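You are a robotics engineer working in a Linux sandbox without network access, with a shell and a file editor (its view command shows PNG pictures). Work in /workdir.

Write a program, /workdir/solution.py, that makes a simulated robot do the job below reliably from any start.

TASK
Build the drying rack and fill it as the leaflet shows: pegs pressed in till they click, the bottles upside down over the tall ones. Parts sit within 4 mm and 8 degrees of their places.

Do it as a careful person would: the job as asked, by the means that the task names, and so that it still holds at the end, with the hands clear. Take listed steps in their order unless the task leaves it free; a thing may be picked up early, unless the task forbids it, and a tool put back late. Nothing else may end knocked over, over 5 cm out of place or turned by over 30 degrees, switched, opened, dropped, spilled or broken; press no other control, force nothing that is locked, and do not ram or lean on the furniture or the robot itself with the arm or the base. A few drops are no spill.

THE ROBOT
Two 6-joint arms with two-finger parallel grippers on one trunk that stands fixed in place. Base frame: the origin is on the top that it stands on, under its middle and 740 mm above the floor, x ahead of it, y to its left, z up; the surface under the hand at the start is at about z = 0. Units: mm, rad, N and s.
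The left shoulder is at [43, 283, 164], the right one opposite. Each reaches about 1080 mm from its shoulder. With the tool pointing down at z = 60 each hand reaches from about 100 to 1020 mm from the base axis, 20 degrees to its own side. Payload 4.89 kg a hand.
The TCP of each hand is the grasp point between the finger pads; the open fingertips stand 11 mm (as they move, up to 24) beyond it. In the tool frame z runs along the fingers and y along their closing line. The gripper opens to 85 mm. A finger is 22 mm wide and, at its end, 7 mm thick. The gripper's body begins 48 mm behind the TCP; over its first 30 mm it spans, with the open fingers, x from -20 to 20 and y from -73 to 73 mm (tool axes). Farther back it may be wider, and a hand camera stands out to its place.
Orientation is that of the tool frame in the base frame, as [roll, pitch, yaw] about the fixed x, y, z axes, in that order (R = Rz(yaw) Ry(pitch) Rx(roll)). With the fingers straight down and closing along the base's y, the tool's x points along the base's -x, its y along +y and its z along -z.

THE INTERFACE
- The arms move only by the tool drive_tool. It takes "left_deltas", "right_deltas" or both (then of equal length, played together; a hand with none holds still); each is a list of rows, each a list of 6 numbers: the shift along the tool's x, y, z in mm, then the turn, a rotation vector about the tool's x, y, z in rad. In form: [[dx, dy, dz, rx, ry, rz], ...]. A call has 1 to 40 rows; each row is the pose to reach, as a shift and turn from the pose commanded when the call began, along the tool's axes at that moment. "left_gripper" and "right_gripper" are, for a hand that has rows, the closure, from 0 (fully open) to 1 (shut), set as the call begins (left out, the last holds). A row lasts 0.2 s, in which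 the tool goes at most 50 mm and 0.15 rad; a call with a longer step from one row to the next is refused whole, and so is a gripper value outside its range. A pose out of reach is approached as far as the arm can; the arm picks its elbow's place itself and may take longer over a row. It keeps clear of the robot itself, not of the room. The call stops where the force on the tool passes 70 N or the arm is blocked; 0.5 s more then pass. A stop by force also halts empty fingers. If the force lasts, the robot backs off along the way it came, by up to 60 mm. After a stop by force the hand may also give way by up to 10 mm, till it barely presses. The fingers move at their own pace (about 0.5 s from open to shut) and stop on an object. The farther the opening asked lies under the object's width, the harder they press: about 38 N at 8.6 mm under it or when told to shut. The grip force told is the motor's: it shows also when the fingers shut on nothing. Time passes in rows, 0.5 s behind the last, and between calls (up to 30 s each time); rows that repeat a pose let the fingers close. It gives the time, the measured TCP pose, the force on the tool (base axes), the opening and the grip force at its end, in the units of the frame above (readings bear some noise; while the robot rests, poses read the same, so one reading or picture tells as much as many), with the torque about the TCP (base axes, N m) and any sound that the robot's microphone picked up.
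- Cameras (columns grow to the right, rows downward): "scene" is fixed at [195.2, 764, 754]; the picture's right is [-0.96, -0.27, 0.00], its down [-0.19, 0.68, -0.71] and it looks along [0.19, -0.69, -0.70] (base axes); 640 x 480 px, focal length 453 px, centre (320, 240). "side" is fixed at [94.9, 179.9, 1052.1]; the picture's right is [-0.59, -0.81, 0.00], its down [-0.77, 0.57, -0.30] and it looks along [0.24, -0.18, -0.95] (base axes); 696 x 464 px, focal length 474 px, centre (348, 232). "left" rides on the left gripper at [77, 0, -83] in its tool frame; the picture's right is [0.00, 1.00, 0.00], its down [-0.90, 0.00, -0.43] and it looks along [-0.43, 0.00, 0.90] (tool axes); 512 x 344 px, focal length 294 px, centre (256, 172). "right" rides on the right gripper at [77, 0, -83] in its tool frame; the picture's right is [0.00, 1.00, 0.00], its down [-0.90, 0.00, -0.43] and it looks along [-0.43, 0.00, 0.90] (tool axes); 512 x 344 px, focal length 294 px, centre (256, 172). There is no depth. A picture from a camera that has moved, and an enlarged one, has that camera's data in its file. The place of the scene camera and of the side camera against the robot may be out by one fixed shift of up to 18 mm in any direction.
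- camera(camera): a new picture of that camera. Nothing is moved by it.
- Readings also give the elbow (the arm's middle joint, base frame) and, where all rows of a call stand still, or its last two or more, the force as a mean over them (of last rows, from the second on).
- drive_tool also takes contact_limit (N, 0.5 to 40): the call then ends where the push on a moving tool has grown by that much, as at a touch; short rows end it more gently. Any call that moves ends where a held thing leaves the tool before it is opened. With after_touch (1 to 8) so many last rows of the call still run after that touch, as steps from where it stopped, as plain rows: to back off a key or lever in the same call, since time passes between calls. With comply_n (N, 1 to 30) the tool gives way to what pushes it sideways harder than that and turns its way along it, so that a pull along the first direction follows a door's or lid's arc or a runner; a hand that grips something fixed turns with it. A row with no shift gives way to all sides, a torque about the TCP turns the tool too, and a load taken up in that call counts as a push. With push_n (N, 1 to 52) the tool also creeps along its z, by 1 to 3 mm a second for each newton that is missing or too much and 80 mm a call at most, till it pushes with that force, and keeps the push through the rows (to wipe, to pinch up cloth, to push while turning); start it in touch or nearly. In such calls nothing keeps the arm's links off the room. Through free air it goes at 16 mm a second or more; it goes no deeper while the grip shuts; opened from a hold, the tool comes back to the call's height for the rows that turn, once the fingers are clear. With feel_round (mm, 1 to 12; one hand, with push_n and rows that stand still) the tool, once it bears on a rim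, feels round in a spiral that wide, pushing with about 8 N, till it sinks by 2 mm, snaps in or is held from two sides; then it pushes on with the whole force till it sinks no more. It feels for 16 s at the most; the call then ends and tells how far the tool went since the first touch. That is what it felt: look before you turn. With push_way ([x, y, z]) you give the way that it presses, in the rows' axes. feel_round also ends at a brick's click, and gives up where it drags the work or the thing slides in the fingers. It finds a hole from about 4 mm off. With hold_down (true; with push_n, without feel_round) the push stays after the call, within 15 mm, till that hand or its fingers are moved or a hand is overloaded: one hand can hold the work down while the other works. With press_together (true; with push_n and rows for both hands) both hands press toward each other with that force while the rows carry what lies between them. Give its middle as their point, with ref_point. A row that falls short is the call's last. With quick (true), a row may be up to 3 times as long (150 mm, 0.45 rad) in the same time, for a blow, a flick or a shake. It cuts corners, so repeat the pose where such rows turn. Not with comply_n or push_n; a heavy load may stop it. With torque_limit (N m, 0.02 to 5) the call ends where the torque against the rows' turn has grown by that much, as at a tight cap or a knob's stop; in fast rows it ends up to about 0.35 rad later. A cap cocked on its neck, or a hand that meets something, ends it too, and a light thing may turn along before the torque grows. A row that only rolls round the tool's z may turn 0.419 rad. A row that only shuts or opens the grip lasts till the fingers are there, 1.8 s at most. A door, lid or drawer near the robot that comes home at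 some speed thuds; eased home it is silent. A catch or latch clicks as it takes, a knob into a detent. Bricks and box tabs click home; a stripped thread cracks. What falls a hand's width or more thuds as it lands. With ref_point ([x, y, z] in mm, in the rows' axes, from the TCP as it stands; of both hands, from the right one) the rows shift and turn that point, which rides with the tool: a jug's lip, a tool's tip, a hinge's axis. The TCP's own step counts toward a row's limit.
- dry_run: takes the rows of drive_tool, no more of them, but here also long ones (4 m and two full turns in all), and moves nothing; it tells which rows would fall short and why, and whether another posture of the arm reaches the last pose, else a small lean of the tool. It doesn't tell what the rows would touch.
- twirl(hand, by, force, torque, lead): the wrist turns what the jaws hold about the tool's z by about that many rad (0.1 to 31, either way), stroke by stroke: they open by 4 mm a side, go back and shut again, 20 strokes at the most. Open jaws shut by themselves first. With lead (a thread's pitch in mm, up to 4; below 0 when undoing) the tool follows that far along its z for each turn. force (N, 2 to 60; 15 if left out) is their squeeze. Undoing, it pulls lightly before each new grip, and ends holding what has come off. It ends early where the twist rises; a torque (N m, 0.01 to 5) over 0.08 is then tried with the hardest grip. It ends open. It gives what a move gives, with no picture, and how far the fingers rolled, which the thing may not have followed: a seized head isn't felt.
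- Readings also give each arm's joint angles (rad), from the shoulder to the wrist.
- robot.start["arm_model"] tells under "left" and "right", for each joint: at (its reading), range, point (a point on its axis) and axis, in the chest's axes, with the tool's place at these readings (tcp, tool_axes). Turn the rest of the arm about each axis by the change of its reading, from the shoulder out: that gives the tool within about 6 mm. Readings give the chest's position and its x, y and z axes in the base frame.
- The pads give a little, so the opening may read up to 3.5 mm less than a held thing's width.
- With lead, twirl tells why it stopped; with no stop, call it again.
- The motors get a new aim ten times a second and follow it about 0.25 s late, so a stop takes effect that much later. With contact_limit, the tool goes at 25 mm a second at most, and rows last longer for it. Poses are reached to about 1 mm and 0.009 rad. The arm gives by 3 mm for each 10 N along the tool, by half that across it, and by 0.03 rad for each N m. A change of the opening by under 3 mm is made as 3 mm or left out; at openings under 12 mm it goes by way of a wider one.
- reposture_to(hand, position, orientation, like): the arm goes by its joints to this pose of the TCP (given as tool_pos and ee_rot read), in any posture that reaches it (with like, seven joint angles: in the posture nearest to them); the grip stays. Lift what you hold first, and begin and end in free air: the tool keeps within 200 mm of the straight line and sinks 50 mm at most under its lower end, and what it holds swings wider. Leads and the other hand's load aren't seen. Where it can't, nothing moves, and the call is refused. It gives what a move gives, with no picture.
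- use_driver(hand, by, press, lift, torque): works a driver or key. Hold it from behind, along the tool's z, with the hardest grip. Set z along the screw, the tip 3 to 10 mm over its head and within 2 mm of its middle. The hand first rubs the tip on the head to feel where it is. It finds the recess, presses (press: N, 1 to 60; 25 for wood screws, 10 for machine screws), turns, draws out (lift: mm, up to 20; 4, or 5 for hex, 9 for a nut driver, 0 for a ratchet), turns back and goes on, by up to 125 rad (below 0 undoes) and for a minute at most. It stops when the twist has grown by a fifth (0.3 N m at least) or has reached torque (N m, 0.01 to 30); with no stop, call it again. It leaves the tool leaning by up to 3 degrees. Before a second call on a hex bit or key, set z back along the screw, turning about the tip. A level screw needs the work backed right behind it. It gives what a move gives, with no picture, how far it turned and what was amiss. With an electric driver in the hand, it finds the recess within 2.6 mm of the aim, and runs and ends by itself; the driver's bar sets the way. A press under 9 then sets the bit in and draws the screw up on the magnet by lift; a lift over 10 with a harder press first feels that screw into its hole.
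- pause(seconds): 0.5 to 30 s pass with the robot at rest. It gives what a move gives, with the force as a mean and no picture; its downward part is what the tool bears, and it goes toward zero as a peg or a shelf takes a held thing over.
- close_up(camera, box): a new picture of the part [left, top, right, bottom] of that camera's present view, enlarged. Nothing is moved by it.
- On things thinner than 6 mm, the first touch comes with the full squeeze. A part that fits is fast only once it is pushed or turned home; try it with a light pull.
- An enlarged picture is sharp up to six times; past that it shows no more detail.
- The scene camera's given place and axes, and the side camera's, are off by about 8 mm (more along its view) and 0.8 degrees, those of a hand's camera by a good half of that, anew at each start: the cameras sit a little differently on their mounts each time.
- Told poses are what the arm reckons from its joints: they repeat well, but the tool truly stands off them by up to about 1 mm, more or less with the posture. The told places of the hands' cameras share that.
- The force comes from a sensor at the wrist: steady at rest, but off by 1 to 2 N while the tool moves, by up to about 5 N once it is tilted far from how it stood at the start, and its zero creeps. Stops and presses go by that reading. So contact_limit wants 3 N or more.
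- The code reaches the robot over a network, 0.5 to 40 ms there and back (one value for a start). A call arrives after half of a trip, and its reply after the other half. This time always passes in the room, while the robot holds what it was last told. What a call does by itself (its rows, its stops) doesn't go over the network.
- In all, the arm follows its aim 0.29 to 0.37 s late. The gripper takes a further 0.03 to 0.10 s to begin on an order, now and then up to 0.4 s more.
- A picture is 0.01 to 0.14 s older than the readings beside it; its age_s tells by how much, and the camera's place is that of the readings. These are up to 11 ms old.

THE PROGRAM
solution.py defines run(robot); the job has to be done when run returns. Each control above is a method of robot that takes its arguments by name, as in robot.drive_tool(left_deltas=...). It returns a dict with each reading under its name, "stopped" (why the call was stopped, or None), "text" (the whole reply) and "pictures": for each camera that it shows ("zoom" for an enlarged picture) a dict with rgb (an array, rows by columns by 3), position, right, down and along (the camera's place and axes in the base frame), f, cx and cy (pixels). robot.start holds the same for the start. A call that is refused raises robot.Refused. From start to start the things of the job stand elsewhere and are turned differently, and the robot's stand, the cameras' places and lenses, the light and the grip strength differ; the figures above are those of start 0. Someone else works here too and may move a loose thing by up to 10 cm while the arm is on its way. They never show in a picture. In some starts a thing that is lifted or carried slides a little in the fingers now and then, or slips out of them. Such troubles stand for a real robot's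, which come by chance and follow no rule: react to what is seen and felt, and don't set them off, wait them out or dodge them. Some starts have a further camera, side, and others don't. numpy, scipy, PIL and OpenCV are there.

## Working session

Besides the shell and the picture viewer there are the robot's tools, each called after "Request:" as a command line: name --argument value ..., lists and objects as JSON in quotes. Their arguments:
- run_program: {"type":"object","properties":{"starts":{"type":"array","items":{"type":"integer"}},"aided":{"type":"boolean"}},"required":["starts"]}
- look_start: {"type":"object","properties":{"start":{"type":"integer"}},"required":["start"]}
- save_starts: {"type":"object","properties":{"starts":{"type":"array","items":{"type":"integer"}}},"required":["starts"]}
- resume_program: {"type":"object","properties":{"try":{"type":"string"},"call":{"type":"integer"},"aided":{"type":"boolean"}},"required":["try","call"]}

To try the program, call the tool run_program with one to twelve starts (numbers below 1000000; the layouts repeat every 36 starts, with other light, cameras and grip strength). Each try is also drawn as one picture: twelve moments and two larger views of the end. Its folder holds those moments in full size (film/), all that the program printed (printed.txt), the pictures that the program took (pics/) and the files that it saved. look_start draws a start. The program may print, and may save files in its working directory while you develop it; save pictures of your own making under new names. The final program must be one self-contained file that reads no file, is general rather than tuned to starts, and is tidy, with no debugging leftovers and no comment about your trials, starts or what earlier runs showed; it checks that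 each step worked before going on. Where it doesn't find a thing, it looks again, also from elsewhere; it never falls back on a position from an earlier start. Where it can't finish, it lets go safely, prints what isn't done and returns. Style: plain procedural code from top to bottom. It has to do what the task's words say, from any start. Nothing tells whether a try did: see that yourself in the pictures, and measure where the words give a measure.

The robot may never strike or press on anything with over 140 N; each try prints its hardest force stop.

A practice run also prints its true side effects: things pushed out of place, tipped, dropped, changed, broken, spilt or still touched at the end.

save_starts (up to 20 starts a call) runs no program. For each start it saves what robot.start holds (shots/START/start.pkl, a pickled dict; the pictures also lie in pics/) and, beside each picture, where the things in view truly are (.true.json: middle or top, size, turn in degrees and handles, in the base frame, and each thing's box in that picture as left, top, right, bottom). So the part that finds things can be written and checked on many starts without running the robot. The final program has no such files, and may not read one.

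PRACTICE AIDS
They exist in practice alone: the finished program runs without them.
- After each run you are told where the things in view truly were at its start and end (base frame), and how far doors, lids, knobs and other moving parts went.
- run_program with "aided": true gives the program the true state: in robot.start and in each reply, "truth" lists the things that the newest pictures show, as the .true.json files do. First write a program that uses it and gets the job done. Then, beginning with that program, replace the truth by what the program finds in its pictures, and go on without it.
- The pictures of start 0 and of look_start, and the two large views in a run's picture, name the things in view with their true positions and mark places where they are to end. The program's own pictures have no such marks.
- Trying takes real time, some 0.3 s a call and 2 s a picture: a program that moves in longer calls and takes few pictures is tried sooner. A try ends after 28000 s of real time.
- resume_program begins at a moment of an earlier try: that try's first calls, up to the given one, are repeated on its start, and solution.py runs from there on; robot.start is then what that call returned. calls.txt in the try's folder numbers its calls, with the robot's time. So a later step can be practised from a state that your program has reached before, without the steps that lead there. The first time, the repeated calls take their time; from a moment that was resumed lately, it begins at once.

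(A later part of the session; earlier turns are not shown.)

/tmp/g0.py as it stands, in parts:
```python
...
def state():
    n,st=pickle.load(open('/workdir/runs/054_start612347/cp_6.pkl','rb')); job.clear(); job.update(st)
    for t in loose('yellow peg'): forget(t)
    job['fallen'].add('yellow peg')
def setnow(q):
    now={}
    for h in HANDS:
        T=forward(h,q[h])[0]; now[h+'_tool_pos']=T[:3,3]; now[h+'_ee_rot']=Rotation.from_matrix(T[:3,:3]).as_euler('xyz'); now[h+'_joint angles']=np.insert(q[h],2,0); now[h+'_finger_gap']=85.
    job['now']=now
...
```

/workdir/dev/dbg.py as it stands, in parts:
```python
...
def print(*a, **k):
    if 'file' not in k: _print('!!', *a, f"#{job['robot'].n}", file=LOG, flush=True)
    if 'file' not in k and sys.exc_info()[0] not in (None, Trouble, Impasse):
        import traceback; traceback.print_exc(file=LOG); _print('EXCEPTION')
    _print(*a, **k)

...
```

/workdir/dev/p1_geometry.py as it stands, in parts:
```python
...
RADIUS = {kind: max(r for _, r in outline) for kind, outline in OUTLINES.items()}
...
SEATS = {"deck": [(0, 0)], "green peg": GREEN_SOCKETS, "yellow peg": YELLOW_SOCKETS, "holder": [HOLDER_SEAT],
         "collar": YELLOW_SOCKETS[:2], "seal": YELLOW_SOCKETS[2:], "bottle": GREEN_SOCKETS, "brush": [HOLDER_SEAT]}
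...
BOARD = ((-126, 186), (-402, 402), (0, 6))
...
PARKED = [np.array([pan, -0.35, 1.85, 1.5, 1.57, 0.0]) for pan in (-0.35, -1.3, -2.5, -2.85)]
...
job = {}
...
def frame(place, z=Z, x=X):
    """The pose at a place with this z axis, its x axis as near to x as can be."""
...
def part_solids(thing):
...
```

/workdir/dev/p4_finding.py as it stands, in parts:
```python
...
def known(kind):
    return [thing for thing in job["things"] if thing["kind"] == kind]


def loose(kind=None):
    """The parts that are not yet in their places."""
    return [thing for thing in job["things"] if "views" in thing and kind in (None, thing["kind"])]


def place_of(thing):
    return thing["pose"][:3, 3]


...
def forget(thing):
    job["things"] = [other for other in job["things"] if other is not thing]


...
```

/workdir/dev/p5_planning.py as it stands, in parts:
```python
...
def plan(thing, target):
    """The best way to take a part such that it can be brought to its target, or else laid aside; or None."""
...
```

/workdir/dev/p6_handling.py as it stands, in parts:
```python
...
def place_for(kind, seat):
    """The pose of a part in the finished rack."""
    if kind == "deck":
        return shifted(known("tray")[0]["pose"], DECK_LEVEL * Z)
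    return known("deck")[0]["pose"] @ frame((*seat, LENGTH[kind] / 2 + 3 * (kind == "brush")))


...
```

```bash
cd /workdir && sed -n 1,400p dev/p6_handling.py
```

```text
# ---------------------------------------------------------------- looking round

def look_at(hand, thing):
    if thing["kind"] == "deck":
        return wide_view(hand)
    return near_view(hand, corners(part_solids(thing)[0]))


def unlike(views):
    """A dislike for camera poses that are turned like those of these views."""
    def dislike(lenses):
        turns = [np.linalg.norm(steps(view["mount"], lenses)[1], axis=1) for view in views]
        return 8 * np.maximum(1.6 - np.min(turns, 0), 0) if views else 0
    return dislike


def look_round():
    """Scan one part of the table after another, beginning where a part was last lost."""
    spots, lost, job["lost"] = SEARCH_SPOTS, job["lost"], None
    if lost is not None:
        spots = [lost[:2]] + sorted(spots, key=lambda spot: np.linalg.norm(spot - lost[:2]))
    for tilt, (x, y) in itertools.product((0, 35, 55), spots):
        for hand in HANDS if y > 0 else HANDS[::-1]:
            if look_from(hand, (x, y, 0), 430, tilt):
                scan(wide_view(hand))
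                yield
                break


def survey(least, kinds):
    """Look round till the place of every part of these kinds is known."""
    needed = collections.Counter(kind for kind, _ in STEPS if kind in kinds)
    for count, _ in zip(range(1, 2 * len(SEARCH_SPOTS)), look_round()):
        things = job["things"] + [load for load in job["load"].values() if load]
        if count >= least and not needed - collections.Counter(thing["kind"] for thing in things):
            break


def look_closely(hand, thing):
    """Look at a loose part from the side, and make sure which way round it is."""
    axis = thing["pose"][:3, 2]
    if look_from(hand, place_of(thing), 230, 35, lambda lenses: 6 * np.abs(lenses[:, :3, 2] @ axis)):
        scan(wide_view(hand))
    if thing["kind"] == "holder" and look_from(hand, place_of(thing), 230, 45,
                                               lambda lenses: -12 * np.abs(lenses[:, :3, 2] @ axis)):
        scan(wide_view(hand))
    if thing["views"]:
        thing.update(right_way_round(thing, thing["views"]))


def find_workplace():
    """Find the tray with both cameras, and from it the board, the furniture and the leaflet."""
    job["fixtures"] = [box(np.eye(4), spans) for spans in UNEXPLORED]
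    views, trays = [], []
    for hand in HANDS:
        for y in (150, 0, -150, 350, -350):
            view = look_from(hand, (330, -mirror(hand)[1] * y, 0), 500, 0) and wide_view(hand)
            tray = view and find_tray(view)
            if tray:
                balance_colours(view, tray)
                views.append(view)
                trays.append(tray["pose"])
                break
    if not trays:
        raise Trouble("the tray was not found")
    set_fixtures(frame(np.mean(trays, 0)[:3, 3], Z, np.mean(trays, 0)[:3, 0]))
    job.update(things=[{"kind": "tray", "pose": job["board"]}], overview=views)
    find_leaflet([])
    for view in views:
        scan(view)


def reconcile(views, decks, is_in_tray):
    """Correct a camera so that the decks found in its views become one.

    The joints of the arm may read a little off, which must not be put down to the camera. Gives the pose of the
    deck, the offsets of the joints, and by how many mm the worst view is still out.
    """
    hand, joints, start = views[0]["hand"], np.array([view["posture"] for view in views]), decks[0]["pose"]
    mounts = np.linalg.inv(forward(hand, joints)[0]) @ [view["mount"] for view in views]
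    pixels, scales = zip(*[project(view, apply(deck["pose"], DECK_MARKS)) for view, deck in zip(views, decks)])
    doubts = np.array([(5, 5, 5, 0.03, 0.03, 0.03), (30, 30, 10, 0.05, 0.05, 1), (JOINT_DOUBT,) * 6])
    if is_in_tray:
        start, doubts[1, 2:5] = frame(np.r_[start[:2, 3], DECK_LEVEL], Z, start[:3, 0]), (0.05, 0.0003, 0.0003)

    def misfit(shares):
        lens, deck, offsets = shares.reshape(3, 6) * doubts
        job["correction"][hand] = turn(lens[3:], lens[:3])
        marks = apply(start @ turn(deck[3:], deck[:3]), DECK_MARKS)
        lenses = forward(hand, joints + offsets)[0] @ mounts
        shown = np.array([project(dict(view, mount=mount), marks)[0] for view, mount in zip(views, lenses)])
        return (shown - pixels) * np.array(scales)[..., None]

    best = least_squares(lambda shares: np.r_[misfit(shares).ravel(), 0.4 * shares], np.zeros(18)).x
    _, deck, offsets = best.reshape(3, 6) * doubts
    return start @ turn(deck[3:], deck[:3]), offsets, np.sqrt((misfit(best) ** 2).mean((1, 2))).max()


def calibrate(hand):
    """Learn from views of the deck from all round how a camera sits on its mount, and any marked offsets of joints."""
    deck, views, decks, before = known("deck")[0], [], [], job["correction"][hand]
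    job["offsets"][hand] = np.zeros(6)
    for distance, tilt in ((250, 0), (250, 30), (250, 30), (380, 0), (280, 30)) * 2:
        view = look_from(hand, place_of(deck), distance, tilt, unlike(views)) and wide_view(hand)
        sighted = view and find_deck(view, place_of(deck)[2])
        if sighted:
            views.append(view)
            decks.append(fit(sighted, [view], (2, 1.2, 1.2), (30, 30, 30, 0.2)))
        if len(views) == 5:
            pose, offsets, misfit = reconcile(views, decks, "seat" in deck)
            if misfit < 0.7:
                deck["pose"], job["offsets"][hand] = pose, offsets * (np.abs(offsets).max() > 2 * JOINT_DOUBT)
                job["calibrated"].add(hand)
                return
            job["correction"][hand], views, decks = before, views[1:], decks[1:]
    if "views" in deck:
        forget(deck)
    raise Trouble(f"the {hand} camera could not be calibrated")


def measure_tray(hand):
    tray = known("tray")[0]
    for distance in (300, 350, 400):
        if look_from(hand, place_of(tray), distance, 0):
            view = wide_view(hand)
            rough = find_tray(view) or tray
            found = fit(dict(rough, pose=shifted(rough["pose"], -place_of(rough) * Z)), [view],
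                        (12, 8, 5, 3, 2, 1.2), (30, 30, 0.1, 0.001))
            if is_clear(found):
                tray.update(found)
                set_fixtures(tray["pose"])
                return


# ---------------------------------------------------------------- handling

def carried_over(pose, old, new):
    """A pose that goes along with a part from its old pose to its new one, but not with a spin of a round part."""
    ends = [thing["pose"] for thing in (old, new)]
    if new["kind"] != "deck":
        ends[1] = frame(ends[1][:3, 3], ends[1][:3, 2], ends[0][:3, 0])
    return ends[1] @ np.linalg.inv(ends[0]) @ pose


def agrees(one, other, mm, degrees):
    """Whether two poses of a part are that near to each other."""
    shift, rotation = steps(one["pose"], other["pose"])
    tilt = angle(one["pose"][:3, 2], other["pose"][:3, 2])
    turned = np.degrees(np.linalg.norm(rotation)) if one["kind"] == "deck" else tilt
    return np.linalg.norm(shift) < mm and turned < degrees


def is_gripped(hand, kind, grip):
    """Whether the fingers hold a part. The soft seal is told by its spring alone; in doubt, it is squashed fully."""
    if kind == "seal" and width_in(kind, grip) == WIDTH[kind]:
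        if job["now"][hand + "_grip_force"] < SEAL_SPRING:
            drive(hand, [tool(hand)] * 5, WIDTH[kind] - SQUEEZE[kind] - 1)
        return job["now"][hand + "_grip_force"] >= SEAL_SPRING and gap(hand) < WIDTH[kind] + 3
    return -4.5 < gap(hand) - width_in(kind, grip) < 3


def close_on(hand, pose, kind, grip):
    """Shut the fingers if they have reached their pose; tells whether they hold the part.

    A seal is squashed less if it lies deep between the pads.
    """
    if np.linalg.norm((tool(hand) - pose)[:3, 3]) > 3:
        return False
    drive(hand, [tool(hand)] * 5, max(width_in(kind, grip) - SQUEEZE[kind] + overhang(kind, grip), 0))
    return is_gripped(hand, kind, grip)


def in_grip(hand, thing):
    """The pose of a part in the frame of the tool, where the pads have brought it into the middle between them."""
    grip = np.linalg.inv(tool(hand)) @ thing["pose"]
    if thing["kind"] == "deck":
        return grip
    return frame(grip[:3, 3] * (1, 0, 1), grip[:3, 2] * ((0, 1, 0) if abs(grip[1, 2]) > 0.7 else (1, 0, 1)))


def note_grip(hand, thing):
    job["load"][hand] = {"kind": thing["kind"], "grip": in_grip(hand, thing)}


def lose(thing, why):
    """Give up what is known of the place of a part."""
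    forget(thing)
    job["lost"] = place_of(thing)
    raise Trouble(f"the {thing['kind']} {why}")


def check_hold(hand):
    part = held(hand)
    if not is_gripped(hand, part["kind"], job["load"][hand]["grip"]):
        job["load"][hand] = None
        job["fallen"].add(part["kind"])
        lose(part, f"has slipped out of the {hand} hand")


def find_in_hand(hand, views):
    """The part that a hand holds, wherever it may have slid between the pads; or None."""
    expected, pivot = held(hand), tool(hand) @ turn(0 * Z, 12 * Z)
    best = fit(expected, views, (6, 4, 3, 2, 1.2, 1.2), (10, 10, 10, 0.2))
    for swing, slide in itertools.product((0, -0.3, 0.3, -0.6, 0.6), (0, 10, 20)):
        if best["match"] > 0.65:
            break
        pose = shifted(pivot @ turn(swing * Y) @ np.linalg.inv(pivot) @ expected["pose"], -slide * Z)
        found = fit(dict(expected, pose=pose), views, (8, 6, 4, 3, 2, 1.2, 1.2), (10, 10, 10, 0.2))
        best = found if found["match"] > best["match"] + 0.03 else best
    return best if best["match"] > 0.45 else None


def check_grip(hand, closely=False):
    """Make sure that a part has not slid in the fingers. If in doubt, the other hand looks at it from the side."""
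    check_hold(hand)
    expected, watcher = held(hand), OTHER[hand]
    if expected["kind"] == "seal":
        return
    views = [look_at(hand, expected)]
    found = fit(expected, views, (4, 2, 1.2, 1.2), (2, 2, 2, 0.05))
    if expected["kind"] != "deck":
        mm, degrees = (1.3, 1.5) if expected["kind"] in TIGHT else (2, 3)
        if not closely and found["match"] > 0.55 and agrees(expected, found, mm, degrees):
            return
        across = tool(hand)[:3, 1]
        if look_from(watcher, place_of(expected), 220, 65, lambda lenses: -8 * np.abs(lenses[:, :3, 2] @ across)):
            views.append(near_view(watcher, corners(part_solids(expected)[0]), 30))
    found = find_in_hand(hand, views)
    if found is None:
        lay_aside(hand)
        raise Trouble(f"it is not clear how the {expected['kind']} lies in the {hand} hand")
    note_grip(hand, found)
    if not agrees(expected, held(hand), 2.5, 3):
        raise Trouble(f"the {expected['kind']} has slid in the {hand} hand")


def in_the_way(kind, target):
    """The loose parts of a kind that lie where one of them is to go."""
    solids, balls = part_solids({"kind": kind, "pose": target}), part_balls({"kind": kind})
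    return [part for part in loose(kind) if (distances(apply(part["pose"], balls[:, :3]), solids) < balls[:, 3]).any()]


def neighbours(point):
    """The loose parts round a point, the nearest first."""
    def distance(part):
        return np.linalg.norm(place_of(part) - point)

    return sorted((part for part in loose() if 0 < distance(part) < 170), key=distance)


def way_to_remove(parts):
    """The first of some loose parts that can be taken away, and the way to do that; or None."""
    ways = ((part, plan(part, None)) for part in parts)
    return next((entry for entry in ways if entry[1] is not None), None)


def way_to_clear(thing, target):
    """The same for the loose parts that keep the hands from this one."""
    kept, others = job["things"], neighbours(place_of(thing))
    for count, other in enumerate(others, 1):
        forget(other)
        if plan(thing, target) is not None:
            job["things"] = kept
            return way_to_remove(others[:count][::-1])
    job["things"] = kept
    return None


def push_out(thing):
    """Push a slim part that has rolled to the foot of the leaflet into the open, where it has to be found again."""
    lies_along = thing["kind"] in SLIM and abs(thing["pose"][:3, 2] @ job["board"][:3, 1]) > 0.95
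    way = way_to_push_out(thing) if lies_along else None
    if way is not None:
        hand, path, joints, parked = way
        set_gap(hand, 0)
        travel(hand, joints, None, parked)
        align(hand, shifted(path[0], 25 * Z))
        creep(hand, path[:1])
        creep(hand, path[-1:], 8)
        pushed = tool(hand)[:3, 3] - path[0, :3, 3]
        move(hand, lead_in(tool(hand), 25)[1:])
        thing["pose"] = shifted(thing["pose"], pushed)
        lose(thing, "had to be pushed out from the foot of the leaflet")


def choose(kind, target):
    """A loose part of a kind, or else one that is in its way, and how to take it. The table is searched if need be."""
    for count, _ in enumerate(itertools.chain([None], look_round())):
        parts, last_resort = in_the_way(kind, target) or loose(kind), None
        for thing in sorted(parts, key=lambda thing: np.linalg.norm(place_of(thing) - target[:3, 3])):
            settle(thing)
            way = plan(thing, target)
            if way is not None and way["use"] != "lay aside":
                return thing, way
            last_resort = last_resort or way and (thing, way)
        for thing in parts if count else ():
            last_resort = last_resort or way_to_clear(thing, target)
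        if sum(way["use"] == "lay aside" for way in job["tried"]) > 2:
            crowd = [part for part in neighbours(target[:3, 3]) if part["kind"] != kind]
            last_resort = way_to_remove(crowd) or last_resort
        if last_resort:
            return last_resort
        job["tried"] = []
        job["fallen"].add(kind)
        for thing in parts if count else ():
            push_out(thing)
        for thing in parts:
            forget(thing)
            job["lost"] = place_of(thing)
    raise Impasse(f"no {kind} was found that can be taken")


def choose_with_care(kind, seat):
    """The same, after the hand that is to take the part has had a close look at it."""
    thing, way = choose(kind, place_for(kind, seat))
    for _ in range(4):
        seen, hand = thing, way["hand"]
        if hand not in job["calibrated"]:
            calibrate(hand)
        if kind == "deck":
            measure_tray(hand)
        look_closely(hand, thing)
        if not any(part is seen for part in loose()):
            lose(seen, "is no longer where it was")
        thing, way = choose(kind, place_for(kind, seat))
        if thing is seen and way["hand"] == hand:
            break
    return thing, way


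def take(needed, seat):
    """Pick up the part that is needed next. A ring that has fallen over its own peg is only slid to the middle."""
    thing, way = choose_with_care(needed, seat)
    kind, hand, pose, planned = thing["kind"], way["hand"], way["pose"], dict(thing)
    views, before = [view for view in thing["views"] if view["hand"] == hand][-2:], {id(part) for part in loose()}
    job["tried"].append(way)
    way["blame"] = 1
    travel(hand, way["joints"][-1], way["opening"], way["parked"])
    scan(wide_view(hand))
    new = [solid for part in loose() if id(part) not in before for solid in part_solids(part)]
    if leeway(hand, way["joints"], way["opening"], new)[:, 0].min() < 0:
        raise Trouble(f"something is in the way to the {kind}")
    for is_near in (False, True):
        path = lead_in(pose, way["rise"])
        halfway = np.argmax(np.linalg.norm((path - pose)[:, :3, 3], axis=1) > 45)
        if is_near:
            creep(hand, path[:halfway - 1:-1])
        views.append(look_at(hand, thing))
        if fit(thing, views[-1:], (4, 2, 1.5), (4, 4, 3, 0.1))["match"] < 0.5:
            lose(thing, "is no longer where it was")
        thing.update(fit(thing, views, (3, 2, 1.2, 1.2)), views=views[-2:])
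        if kind == "brush":
            settle(thing)
        pose = carried_over(way["pose"], planned, thing)
    if kind in TIGHT[1:]:
        thing.update(right_way_round(thing, views))
    if not agrees(planned, thing, 4, 8):
        way["blame"] = 0.4
        raise Trouble(f"the {kind} lies otherwise than it seemed")
    path = lead_in(pose, way["rise"])
    align(hand, path[halfway])
    creep(hand, path[halfway - 1::-1])
    if not close_on(hand, pose, kind, way["grip"]):
        set_gap(hand, way["opening"])
        creep(hand, lead_in(tool(hand), way["rise"])[1:-1], 15)
        lose(thing, "was missed by the fingers")
    way["blame"] = 0.5
    forget(thing)
    note_grip(hand, thing)
    offset = place_for(needed, seat)[:3, 3] - place_of(held(hand))
    if kind == needed and kind in RINGS and np.linalg.norm(offset) < 12:
        creep(hand, [shifted(tool(hand), offset * (1, 1, 0) + Z)], 10)
        job["lost"] = place_of(held(hand))
        let_go(hand, WIDTH[kind] + 4.5)
    else:
        move(hand, lead_in(tool(hand), way["rise"])[1:])
        check_hold(hand)


def hand_over(giver, meeting):
    """Pass a part to the other hand."""
    taker, kind = OTHER[giver], job["load"][giver]["kind"]
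    travel(giver, meeting["giver"], None, aside(giver, meeting["giver"], gap(giver)))
    travel(taker, meeting["taker"], meeting["opening"])
    check_hold(giver)
    expected = held(giver)
    found = find_in_hand(giver, [look_at(giver, expected), look_at(taker, expected)])
    if found is None or not agrees(expected, found, 4, 5):
        check_grip(giver, closely=True)
        raise Trouble(f"the {kind} was not clearly seen in the {giver} hand")
    found["pose"] = frame(place_of(found), (tool(giver) @ in_grip(giver, found))[:3, 2])
    pose = carried_over(tool(giver) @ meeting["relative"], expected, found)
    align(taker, shifted(pose, -55 * pose[:3, 2]))
    creep(taker, [pose])
    check_hold(giver)
    if not close_on(taker, pose, kind, meeting["grip"]):
        set_gap(taker, meeting["opening"])
        move(taker, [shifted(pose, -70 * pose[:3, 2])])
```

```bash
cd /workdir && sed -n 400,750p dev/p6_handling.py; cat dev/e18.py; cat /tmp/g0.py /tmp/g2.py
```

```text
        move(taker, [shifted(pose, -70 * pose[:3, 2])])
        raise Trouble(f"the {taker} hand has missed the {kind}")
    note_grip(taker, found)
    job["load"][giver] = None
    set_gap(giver, meeting["opening"])
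    move(giver, [shifted(tool(giver), -70 * tool(giver)[:3, 2])])
    check_hold(taker)


def let_go(hand, opening):
    """Open the fingers and draw them away."""
    kind, job["load"][hand] = job["load"][hand]["kind"], None
    set_gap(hand, opening)
    path = lead_in(tool(hand), LEAD_IN[kind])
    creep(hand, path[1:-3], 15)
    move(hand, path[-3:])


def lay_aside(hand):
    """Put a part down on a free spot, from where it can be taken afresh."""
    part = held(hand)
    way = way_to_lay_aside(hand, part["kind"], job["load"][hand]["grip"])
    if way is None:
        raise Trouble(f"there is no room to put the {part['kind']} down")
    travel(hand, way["joints"][-1], None, way["parked"])
    creep(hand, list(lead_in(way["pose"], 40)[::-1]) + [shifted(way["pose"], -3 * Z)], 4)
    check_hold(hand)
    job["lost"] = place_of(held(hand))
    let_go(hand, way["opening"])


# ---------------------------------------------------------------- putting parts in

def place_for(kind, seat):
    """The pose of a part in the finished rack."""
    if kind == "deck":
        return shifted(known("tray")[0]["pose"], DECK_LEVEL * Z)
    return known("deck")[0]["pose"] @ frame((*seat, LENGTH[kind] / 2 + 3 * (kind == "brush")))


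def is_placed(kind, seat):
    return any(thing.get("seat") == seat for thing in known(kind))


def follow_deck():
    """The parts that are in their places go along with the deck."""
    for part in job["things"]:
        if "seat" in part and part["kind"] != "deck":
            part["pose"] = place_for(part["kind"], part["seat"])


def note_placed(kind, seat):
    pose = place_for(kind, seat)
    for thing in in_the_way(kind, pose):
        forget(thing)
    job["things"].append({"kind": kind, "pose": pose, "seat": seat})
    job.update(tried=[], balks=0)
    follow_deck()


def refit_deck(view):
    """The deck has a little play in the tray. It may also have been lifted out."""
    deck = known("deck")[0]
    level = fit(deck, [view], (5, 3, 2, 1.2), (3, 3, 0.1, 0.001))
    shifts = np.r_[0 * ROUND[:1], 14 * ROUND[::4]] if level["match"] < 0.4 else [0 * Z]
    free = max((fit(dict(deck, pose=shifted(deck["pose"], by)), [view], (12, 10, 8, 5, 3, 2, 1.2), (20, 20, 8, 0.1))
                for by in shifts), key=lambda thing: thing["match"])
    has_moved = is_clear(free) and free["match"] > level["match"] + 0.15 and not agrees(level, free, 3, 1.5)
    if has_moved or level["match"] > 0.5 and level["in sight"] > 0.15:
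        deck.update(free if has_moved else level)
        follow_deck()
    if has_moved:
        del deck["seat"]
        deck["views"] = [view]
        raise Trouble("the deck has come out of the tray")


def is_seated(kind, seat, view):
    """Whether a part shows upright in its place."""
    if kind == "deck":
        deck = {"kind": kind, "pose": place_for(kind, seat)}
        found = fit(deck, [view], (6, 4, 2, 1.2, 1.2), (4, 4, 0.1, 0.001))
        return found["match"] > 0.62 and found["in sight"] > 0.25 and agrees(deck, found, 8, 3)
    refit_deck(view)
    part = {"kind": kind, "pose": place_for(kind, seat)}
    found = fit(part, [view], (4, 2, 1.2, 1.2), (4, 4, 0.3, 0.005))
    if kind == "holder" and not is_placed("brush", seat) and mouth_end(found, view) < 0:
        return False
    return found["match"] > 0.5 and found["in sight"] > 0.25 and agrees(part, found, 3, 3)


def press(hand, force, over=None, **options):
    """Push the tool straight down with a force. The arm gives way outward under it, unless it is kept over a point."""
    pose, outward = tool(hand), turn(posture(hand)[0] * Z)[:3, 0] * mirror(hand)[:3]
    drift = DRIFT * (force - force_on(hand)[2]) * outward
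    offset = np.zeros(3) if over is None else (over - pose[:3, 3] - drift) * (1, 1, 0)
    rows = [shifted(pose, min(row / 3, 1) * offset) for row in range(1, 7)]
    drive(hand, rows, push_n=force, push_way=(-pose[2, :3]).tolist(), **options)


def press_home(hand, over):
    """Press ever harder till there is a click or the fingers slide down the peg, and then ease off."""
    lowest, deck = tool(hand)[2, 3] - DETENT - 5, part_solids(known("deck")[0])
    for force in (17, 24, 31, 38, 45, 52):
        if not job["clicked"] and tool(hand)[2, 3] > lowest and finger_room(tool(hand)[None], gap(hand), deck)[0] > 1:
            press(hand, force, over)
    for force in (14, 3):
        press(hand, force, over)


def press_on_top(hand, peg):
    """Right a peg that stands loose in its socket, and press it home with the tips of the shut fingers."""
    half, views = LENGTH[peg["kind"]] / 2, [look_at(hand, peg)]
    if look_from(hand, place_of(peg), 230, 35, unlike(views)):
        views.append(look_at(hand, peg))
    foot = shifted(peg["pose"], (DETENT - half) * Z)
    poses = foot @ turn(np.r_[0 * ROUND[:1], 0.25 * ROUND[::4]]) @ frame(half * Z)
    fits = [fit(dict(peg, pose=pose), views, (6, 4, 3, 2, 1.2), (4, 4, 1, 0.2)) for pose in poses]
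    found = max(fits, key=lambda thing: thing["match"])
    top, home = apply(found["pose"], [half * Z])[0], place_of(peg) + half * Z
    for heading in sorted(ROUND, key=lambda heading: -heading @ tool(hand)[:3, 0]) if found["match"] > 0.4 else ():
        path = lead_in(frame(top + fingertip(0) * Z, -Z, heading), 25)
        way = reaches(hand, path, 0.0, room_solids())
        if way is not None:
            set_gap(hand, 0)
            travel(hand, way[0][-1], None, way[1])
            align(hand, path[-4])
            if not creep(hand, [shifted(path[0], -(DETENT + 3) * Z)]):
                press(hand, 5)
                press(hand, 5, home)
                press_home(hand, home)
            move(hand, lead_in(tool(hand), 25)[-4:])
            break


def sticks(hand):
    """Whether the deck rises with a peg that is drawn up a little, as it does once the stud is in its hole."""
    pose, decks = tool(hand), known("deck")
    for rise in (0, 5):
        creep(hand, [shifted(pose, rise * Z)], 15)
        decks.append(fit(decks[-1], [wide_view(hand)], (8, 5, 3, 2, 1.2, 1.2), (10, 10, 10, 0.1)))
    creep(hand, [pose])
    foot = np.r_[place_of(held(hand))[:2], DECK_LEVEL]
    return apply(decks[2]["pose"] @ np.linalg.inv(decks[1]["pose"]), [foot])[0, 2] > DECK_LEVEL + 2.2


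def has_sunk(hand, level):
    """Whether the tool, with its part still in the fingers, has come down to a level."""
    check_hold(hand)
    return tool(hand)[2, 3] < level


def nudge(hand, level, unloaded):
    """Press lightly till the tool has sunk to a level; gives the point that it was last kept over.

    A part that bears on the rim of its hole is pushed toward the middle, and the tool goes along with that.
    """
    over = tool(hand)[:3, 3]
    for force in (10, 10, 14):
        press(hand, force, over)
        if has_sunk(hand, level):
            break
        over = over + np.clip(0.5 * (force_on(hand) - unloaded), -1, 1)
    return over


def push_in(hand, pose):
    """Press a peg into its socket, which the tool has reached at this pose; tells whether the stud has entered."""
    job["clicked"], unloaded = False, force_on(hand)
    creep(hand, [shifted(pose, -4 * Z)])
    touch = tool(hand)[:3, 3]
    level = max(pose[2, 3] + STUD_ENTERED, touch[2] - 1)
    over = nudge(hand, level, unloaded)
    if not has_sunk(hand, level):
        press(hand, 10, feel_round=2)
        press(hand, 3)
        over = tool(hand)[:3, 3]
        press(hand, 20, over)
        press(hand, 3, over)
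    is_beside = tool(hand)[2, 3] < pose[2, 3] + 1 or np.linalg.norm((over - touch)[:2]) > 7
    if not job["clicked"] and (is_beside or not has_sunk(hand, level)) and not sticks(hand):
        return False
    press_home(hand, over)
    return True


def lower(hand, pose):
    """Lower a part into its place, which the tool has reached at this pose; tells whether it has gone in."""
    kind, unloaded = job["load"][hand]["kind"], force_on(hand)
    level = pose[2, 3] + SEATED[kind]
    creep(hand, [shifted(pose, -4 * Z)])
    if kind in TIGHT and not has_sunk(hand, level):
        press(hand, 3, nudge(hand, level, unloaded))
        if not has_sunk(hand, level):
            press(hand, 10, feel_round=4)
            press(hand, 3, pose[:3, 3])
    return has_sunk(hand, level)


def put(hand, seat, way):
    """Bring the part that a hand holds to its place, let it go, and make sure that it sits there."""
    kind = job["load"][hand]["kind"]
    travel(hand, way["joints"][-1], None, way["parked"])
    check_grip(hand, closely=job["balks"] > 0)
    if kind != "deck":
        refit_deck(wide_view(hand))
    part = {"kind": kind, "pose": place_for(kind, seat), "seat": seat}
    pose = carried_over(way["pose"], {"pose": way["pose"] @ job["load"][hand]["grip"]}, part)
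    path = lead_in(pose, LEAD_IN[kind])
    move(hand, path[:-5:-1])
    align(hand, path[-4])
    if not (push_in if "peg" in kind else lower)(hand, pose):
        job["balks"] += 1
        move(hand, lead_in(tool(hand), LEAD_IN[kind])[-4:])
        lose(part, "does not go into its place")
    let_go(hand, way["opening"])
    if "peg" in kind:
        for _ in range(2):
            if not job["clicked"]:
                press_on_top(hand, part)
        is_done = job["clicked"]
    else:
        is_done = (is_seated(kind, seat, wide_view(hand))
                   or look_from(hand, place_of(part), 260, 30) and is_seated(kind, seat, wide_view(hand)))
    if not is_done:
        job["fallen"].add(kind)
        lose(part, "does not sit as it should")
    note_placed(kind, seat)


# ---------------------------------------------------------------- the job

def withdraw():
    """After a trouble, bring the hands up and take note of a part that has slipped out."""
    for hand in HANDS:
        if job["load"][hand] is not None:
            check_hold(hand)
    for hand in HANDS:
        if tool(hand)[2, 3] < 110:
            creep(hand, lead_in(tool(hand), 40)[1:], 15)


def advance(kind, seat):
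    """Do the next thing that brings a part of a kind nearer to its seat."""
    if job["lost"] is not None:
        survey(1, [kind])
    hand = next((hand for hand in HANDS if job["load"][hand] is not None), None)
    target = place_for(kind, seat)
    if job["balks"] > 3:
        return inspect() if hand is None else lay_aside(hand)
    if hand is None:
        has_fallen_in = "peg" not in kind and in_the_way(kind, target) and all(
            look_from(watcher, target[:3, 3], 260, 20) and is_seated(kind, seat, wide_view(watcher))
            for watcher in sorted(job["calibrated"] or HANDS))
        return note_placed(kind, seat) if has_fallen_in else take(kind, seat)
    load = job["load"][hand]
    if load["kind"] != kind or in_the_way(kind, target) or width_in(kind, load["grip"]) != WIDTH[kind]:
        return lay_aside(hand)
    if angle(load["grip"][:3, 2], -Z) < MOST_PITCH[kind] + 5:
        way = next(ways_to_put(hand, kind, load["grip"], target), None)
        if way is not None:
            return put(hand, seat, way)
    meeting = None if kind in RINGS + ("deck",) else way_to_hand_over(hand, kind, load["grip"], target)
    return lay_aside(hand) if meeting is None else hand_over(hand, meeting)


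def attempt(step, *arguments):
    """Try a step; tells whether it went without trouble. Data that cannot be worked out count as trouble too."""
    try:
        if job["troubled"]:
            withdraw()
        job["troubled"] = False
        step(*arguments)
    except (Trouble, job["robot"].Refused, ValueError, LookupError, cv2.error) as trouble:
        print(f"Trouble: {trouble}.")
        job["troubled"] = True
    return not job["troubled"]


def persist(step, *arguments):
    if not any(attempt(step, *arguments) for _ in range(4)):
        raise Impasse("a step has failed again and again")


def undone(steps_to_do=STEPS):
    return [step for step in steps_to_do if not is_placed(*step)]


def install(steps_to_do):
    """Work on the first step that is not done, till all are."""
    tries = collections.Counter()
    while undone(steps_to_do):
        step = undone(steps_to_do)[0]
        tries[step] += 1
        if tries[step] > 24:
            raise Impasse(f"the {step[0]} could not be put in")
        attempt(advance, *step)


def inspect():
    """Look at the rack from several sides. A part that shows in its place in none of the views counts as lost."""
    doubtful = [part for part in job["things"] if "seat" in part and part["kind"] not in TIGHT[:3]]
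    views, job["balks"] = [], 0
    for hand in HANDS * 3:
        if doubtful and look_from(hand, place_of(known("deck")[0]) + 30 * Z, 300, 30, unlike(views)):
            views.append(wide_view(hand))
            doubtful = [part for part in doubtful if not is_seated(part["kind"], part["seat"], views[-1])]
    for part in doubtful:
        forget(part)
        job["lost"] = place_of(part)


def clear_hands():
    """Put down what is still held, and park the arms."""
    for hand in HANDS:
        if job["load"][hand] is not None:
            lay_aside(hand)
    for hand in HANDS:
        travel(hand, PARKED[0])


def build():
    persist(find_workplace)
    install(STEPS[:1])
    for hand in HANDS:
        persist(calibrate, hand)
    find_leaflet(job["overview"])
    persist(survey, 8, SEATS)
    for _ in range(3):
        install(STEPS)
        persist(inspect)
        if not undone():
            break


def run(robot):
    job.clear()
    job.update(robot=robot, now=robot.start, load=dict.fromkeys(HANDS), random=np.random.default_rng(0))
    job.update(things=[], fixtures=[], lost=None, fallen=set(), tried=[], balks=0, clicked=False, troubled=False)
    job.update(calibrated=set(), offsets=dict.fromkeys(HANDS, np.zeros(6)), correction=dict.fromkeys(HANDS, np.eye(4)))
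    job.update(balance=dict.fromkeys(HANDS, np.ones(3)))
    job.update(focal={hand: robot.start["pictures"][hand]["f"] for hand in HANDS})
    try:
        build()
    except Impasse as impasse:
        print(f"Stopping: {impasse}.")
    if not any(attempt(clear_hands) for _ in range(4)):
        print("Not done: the hands are not clear.")
    print(f"Not in place: {', '.join(kind for kind, _ in undone())}." if undone() else "The rack is built and filled.")
def stage(kind, seat, y):
    global plan
    real = plan; plan = lambda thing, target: real(thing, None)
    while True:
        while not any(job['load'].values()):
            if job['lost'] is not None: survey(1, [kind])
            attempt(take, kind, seat)
            if job['troubled']: attempt(lambda: 0)
        hand = next(h for h in HANDS if job['load'][h]); grip = job['load'][hand]['grip']
        if abs(grip[2, 2]) < 0.6: break
        job['fallen'].add(kind); lay_aside(hand)
    plan = real
    for z in range(16, 200, 8):
        for slope, s in itertools.product((0, 0.2), (1, -1)):
            for pose in frame((job['board'][0, 3] + 196 + min(0.3 * (z - 16), 30), y, z), s * Y + slope * Z) @ spins(kind) @ np.linalg.inv(grip):
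                found = reaches(hand, lead_in(pose, 40), WIDTH[kind] + 8, room_solids())
                if found:
                    log('stage', z, pose[:3, 2]); travel(hand, found[0][-1], None, found[1]); move(hand, lead_in(pose, 40)[::-1])
                    job['lost'] = place_of(held(hand)); job['fallen'].add(kind); let_go(hand, WIDTH[kind] + 8); job['tried'] = []
                    checkpoint('staged'); return
    raise Abort('no staging')
def run(robot):
    try:
        t = robot.start['time']
        path, n, y = [entry for limit, entry in CASES if t < limit][0]
        restore(robot, f'/workdir/runs/{path}.pkl')
        stage(*STEPS[n], y)
        install(STEPS[:n + 1])
    finally:
        dump()
CASES = [(300, ('054_start612347/cp_2', 3, 130)), (700, ('054_start612347/cp_6', 7, 60)), (2000, ('054_start612347/cp_15', 16, 200))]
exec(open('/workdir/dev/off.py').read())
sys.path.insert(0,'/tmp'); import mos
W={n:(j,im) for n,j,im in mos.wide('053_start612347',510)}
def state():
    n,st=pickle.load(open('/workdir/runs/054_start612347/cp_6.pkl','rb')); job.clear(); job.update(st)
    for t in loose('yellow peg'): forget(t)
    job['fallen'].add('yellow peg')
def setnow(q):
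    now={}
    for h in HANDS:
        T=forward(h,q[h])[0]; now[h+'_tool_pos']=T[:3,3]; now[h+'_ee_rot']=Rotation.from_matrix(T[:3,:3]).as_euler('xyz'); now[h+'_joint angles']=np.insert(q[h],2,0); now[h+'_finger_gap']=85.
    job['now']=now
def gv(n,h):
    j,im=W[n]; T=frame(j['position'],j['along'],j['right'])@np.linalg.inv(CAMERA)
    setnow({h:inverse(h,T),OTHER[h]:PARKED[2]}); v=make_view(h,j,np.ascontiguousarray(im[...,::-1])); v['id']=n; return v
exec(open('/tmp/g0.py').read())
from multiprocessing import Pool
def one(a):
    kind,dx,y,sgn=a
    state(); setnow({'left':PARKED[0],'right':PARKED[0]})
    for t in loose(): forget(t)
    r=RADIUS[kind]
    if kind in RINGS: pose=frame((527.9+3.3-r+dx,y,6+LENGTH[kind]/2),Z)
    else:
        if kind=='brush': r=9.5
        x=527.9+r*0.545-r/0.88; z=r
        while np.hypot(max(x-506,0),z-6)<r and x-506<r: z+=.1; x+=.0545
        pose=frame((x+dx,y,z),sgn*Y)
    t={'kind':kind,'pose':pose,'views':[]}; job['things'].append(t)
    for o in [o for o in job['things'] if o.get('seat')==SEATS[kind][-1] and o['kind']==kind]: forget(o)
    t0=time.time(); w=plan(t,place_for(kind,SEATS[kind][-1]))
    if not w:
        p=way_to_push_out(t); return f'{kind} {place_of(t)} {time.time()-t0:.1f}s push '+str(p and (p[0],p[1][0][:3,2],apply(np.linalg.inv(p[1][0]),[place_of(t)])[0]-fingertip(0)*Z,len(p[1])))
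    return f"{kind} {place_of(t)} {time.time()-t0:.1f}s "+str(w and (w['hand'],w['use'],w['pose'][:3,2],w['grip'][:3,3],w['opening']))
with Pool(6) as p:
    for s in p.map(one,[(k,dx,y,s) for k in (sys.argv[1:] or OUTLINES) for dx,y,s in ((0,43,1),(-1,150,-1),(-3,300,1),(-6,100,1))]): print(s)
```

```bash
cd /workdir && cat > /tmp/g3.py <<'E'
exec(open('/tmp/g0.py').read())
from multiprocessing import Pool
def one(a):
    kind,x,y,sgn,yaw=a
    state(); setnow({'left':PARKED[0],'right':PARKED[0]})
    for t in loose(): forget(t)
    r=RADIUS[kind]
    if kind=='brush': r=9.5
    pose=frame((x,y,r),sgn*(np.cos(yaw)*Y+np.sin(yaw)*X))
    t={'kind':kind,'pose':pose,'views':[]}; job['things'].append(t)
    for o in [o for o in job['things'] if o.get('seat')==SEATS[kind][-1] and o['kind']==kind]: forget(o)
    t0=time.time(); w=plan(t,place_for(kind,SEATS[kind][-1]))
    return f"{kind} {place_of(t)} {time.time()-t0:.1f}s "+str(w and (w['hand'],w['use'],w['pose'][:3,2],w['grip'][:3,3],w['opening']))
state(); print(job['board'][:3,3], job['board'][:3,0], BOARD); print([part_solids(s) for s in known('leaflet')]); print(known('leaflet')[0]['pose'])
with Pool(6) as p:
    for s in p.map(one,[(k,x,y,1,0) for k in sys.argv[1:] for x in (516,519,522) for y in (410,430,450,470,500)]): print(s)
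E
python3 /tmp/g3.py "green peg" "yellow peg" brush; grep -n "SLIM\|^RADIUS\|^LENGTH\|^WIDTH\|^BOARD\|^LEAFLET" dev/p1_geometry.py
```

```text
[320.23 131.72   0.  ] [1. 0. 0.] ((-126, 186), (-402, 402), (0, 6))
[[array([659.71, 169.89, 107.66,   0.48,   0.01,   0.88,  -0.01,   1.  ,  -0.01,  -0.88,  -0.  ,   0.48, 155.  , 213.  ,  66.  ,   0.  ,   0.  ])]]
[[  0.48  -0.01  -0.88 603.49]
 [  0.01   1.    -0.   169.71]
 [  0.88  -0.01   0.48 138.23]
 [  0.     0.     0.     1.  ]]
green peg [516.  410.    6.1] 1.1s None
green peg [516.  430.    6.1] 0.8s None
green peg [516.  450.    6.1] 1.0s None
green peg [516.  470.    6.1] 0.6s None
green peg [516.  500.    6.1] 1.1s None
green peg [519.  410.    6.1] 0.9s None
green peg [519.  430.    6.1] 1.1s None
green peg [519.  450.    6.1] 0.8s None
green peg [519.  470.    6.1] 1.0s None
green peg [519.  500.    6.1] 0.8s None
green peg [522.  410.    6.1] 1.0s None
green peg [522.  430.    6.1] 0.7s None
green peg [522.  450.    6.1] 0.8s None
green peg [522.  470.    6.1] 0.8s ('left', 'lay aside', array([ 0., -0., -1.]), array([37. ,  0. , 21.2]), 16.7)
green peg [522.  500.    6.1] 1.3s ('left', 'hand over', array([ 0., -0., -1.]), array([ 7. ,  0. , 21.2]), 16.7)
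yellow peg [516.  410.    6.5] 1.4s ('left', 'lay aside', array([-0.26,  0.  , -0.97]), array([-3.  ,  0.  , 17.21]), 56)
yellow peg [516.  430.    6.5] 1.3s ('left', 'lay aside', array([ 0.,  0., -1.]), array([ 3.  ,  0.  , 15.21]), 56)
yellow peg [516.  450.    6.5] 1.1s ('left', 'lay aside', array([ 0.,  0., -1.]), array([ 3.  ,  0.  , 15.21]), 56)
yellow peg [516.  470.    6.5] 0.9s ('left', 'lay aside', array([ 0.,  0., -1.]), array([ 3.  ,  0.  , 15.21]), 56)
yellow peg [516.  500.    6.5] 0.9s ('left', 'lay aside', array([ 0.,  0., -1.]), array([ 3.  ,  0.  , 15.21]), 56)
yellow peg [519.  410.    6.5] 1.4s ('left', 'lay aside', array([-0.26,  0.  , -0.97]), array([-4.5 ,  0.  , 16.71]), 56)
yellow peg [519.  430.    6.5] 1.1s ('left', 'lay aside', array([ 0.,  0., -1.]), array([ 0.  ,  0.  , 15.21]), 56)
yellow peg [519.  450.    6.5] 1.4s ('left', 'lay aside', array([ 0.,  0., -1.]), array([ 0.  ,  0.  , 15.21]), 56)
yellow peg [519.  470.    6.5] 1.0s ('left', 'lay aside', array([ 0.,  0., -1.]), array([ 0.  ,  0.  , 15.21]), 56)
yellow peg [519.  500.    6.5] 1.2s ('left', 'lay aside', array([ 0.,  0., -1.]), array([ 0.  ,  0.  , 15.21]), 56)
yellow peg [522.  410.    6.5] 1.2s ('left', 'lay aside', array([-0.26,  0.  , -0.97]), array([-7.5 ,  0.  , 16.21]), 56)
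yellow peg [522.  430.    6.5] 1.1s ('left', 'lay aside', array([ 0.,  0., -1.]), array([ 0.  ,  0.  , 15.21]), 56)
yellow peg [522.  450.    6.5] 0.9s ('left', 'lay aside', array([ 0.,  0., -1.]), array([ 0.  ,  0.  , 15.21]), 56)
yellow peg [522.  470.    6.5] 1.1s ('left', 'lay aside', array([ 0.,  0., -1.]), array([ 0.  ,  0.  , 15.21]), 56)
yellow peg [522.  500.    6.5] 0.4s ('left', 'lay aside', array([ 0.,  0., -1.]), array([ 0.  ,  0.  , 15.21]), 56)
brush [516.  410.    9.5] 0.2s ('left', 'lay aside', array([-0.26, -0.  , -0.97]), array([32.  ,  0.  , 20.98]), 29.5)
brush [516.  430.    9.5] 0.2s ('left', 'lay aside', array([-0.26, -0.  , -0.97]), array([32.  ,  0.  , 20.98]), 29.5)
brush [516.  450.    9.5] 0.3s ('left', 'lay aside', array([-0.26, -0.  , -0.97]), array([32.  ,  0.  , 20.98]), 29.5)
brush [516.  470.    9.5] 0.2s ('left', 'lay aside', array([-0.26, -0.  , -0.97]), array([32.  ,  0.  , 20.98]), 29.5)
brush [516.  500.    9.5] 0.3s ('left', 'put', array([ 0.  , -0.71, -0.71]), array([22.63,  0.  , 45.61]), 29.5)
brush [519.  410.    9.5] 0.2s ('left', 'lay aside', array([-0.26, -0.  , -0.97]), array([32.  ,  0.  , 20.98]), 29.5)
brush [519.  430.    9.5] 0.2s ('left', 'lay aside', array([-0.26, -0.  , -0.97]), array([32.  ,  0.  , 20.98]), 29.5)
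brush [519.  450.    9.5] 0.2s ('left', 'lay aside', array([-0.26, -0.  , -0.97]), array([32.  ,  0.  , 20.98]), 29.5)
brush [519.  470.    9.5] 0.2s ('left', 'lay aside', array([-0.26, -0.  , -0.97]), array([32.  ,  0.  , 20.98]), 29.5)
brush [519.  500.    9.5] 0.2s ('left', 'put', array([ 0.  , -0.71, -0.71]), array([22.63,  0.  , 45.61]), 29.5)
brush [522.  410.    9.5] 0.1s ('left', 'lay aside', array([-0.26, -0.  , -0.97]), array([32.  ,  0.  , 20.98]), 29.5)
brush [522.  430.    9.5] 0.1s ('left', 'lay aside', array([-0.26, -0.  , -0.97]), array([32.  ,  0.  , 20.98]), 29.5)
brush [522.  450.    9.5] 0.2s ('left', 'lay aside', array([-0.26, -0.  , -0.97]), array([32.  ,  0.  , 20.98]), 29.5)
brush [522.  470.    9.5] 0.1s ('left', 'lay aside', array([-0.26, -0.  , -0.97]), array([32.  ,  0.  , 20.98]), 29.5)
brush [522.  500.    9.5] 0.2s ('left', 'put', array([ 0.  , -0.71, -0.71]), array([22.63,  0.  , 45.61]), 29.5)
30:LENGTH = {kind: max(h for h, _ in outline) for kind, outline in OUTLINES.items()}
31:RADIUS = {kind: max(r for _, r in outline) for kind, outline in OUTLINES.items()}
33:SLIM = ("green peg", "yellow peg", "brush")
40:WIDTH = {"deck": 8.4, "green peg": 12.2, "yellow peg": 13.0, "holder": 32.5, "collar": 39.4, "seal": 39.4,
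65:          **dict.fromkeys(SLIM, (0, 20, -20, 40, -40, 60, -60)),
86:BOARD = ((-126, 186), (-402, 402), (0, 6))
99:LEAFLET_MIDDLE, LEAFLET_FACING = (282, 0, 138), (-268, 0, 145)
```

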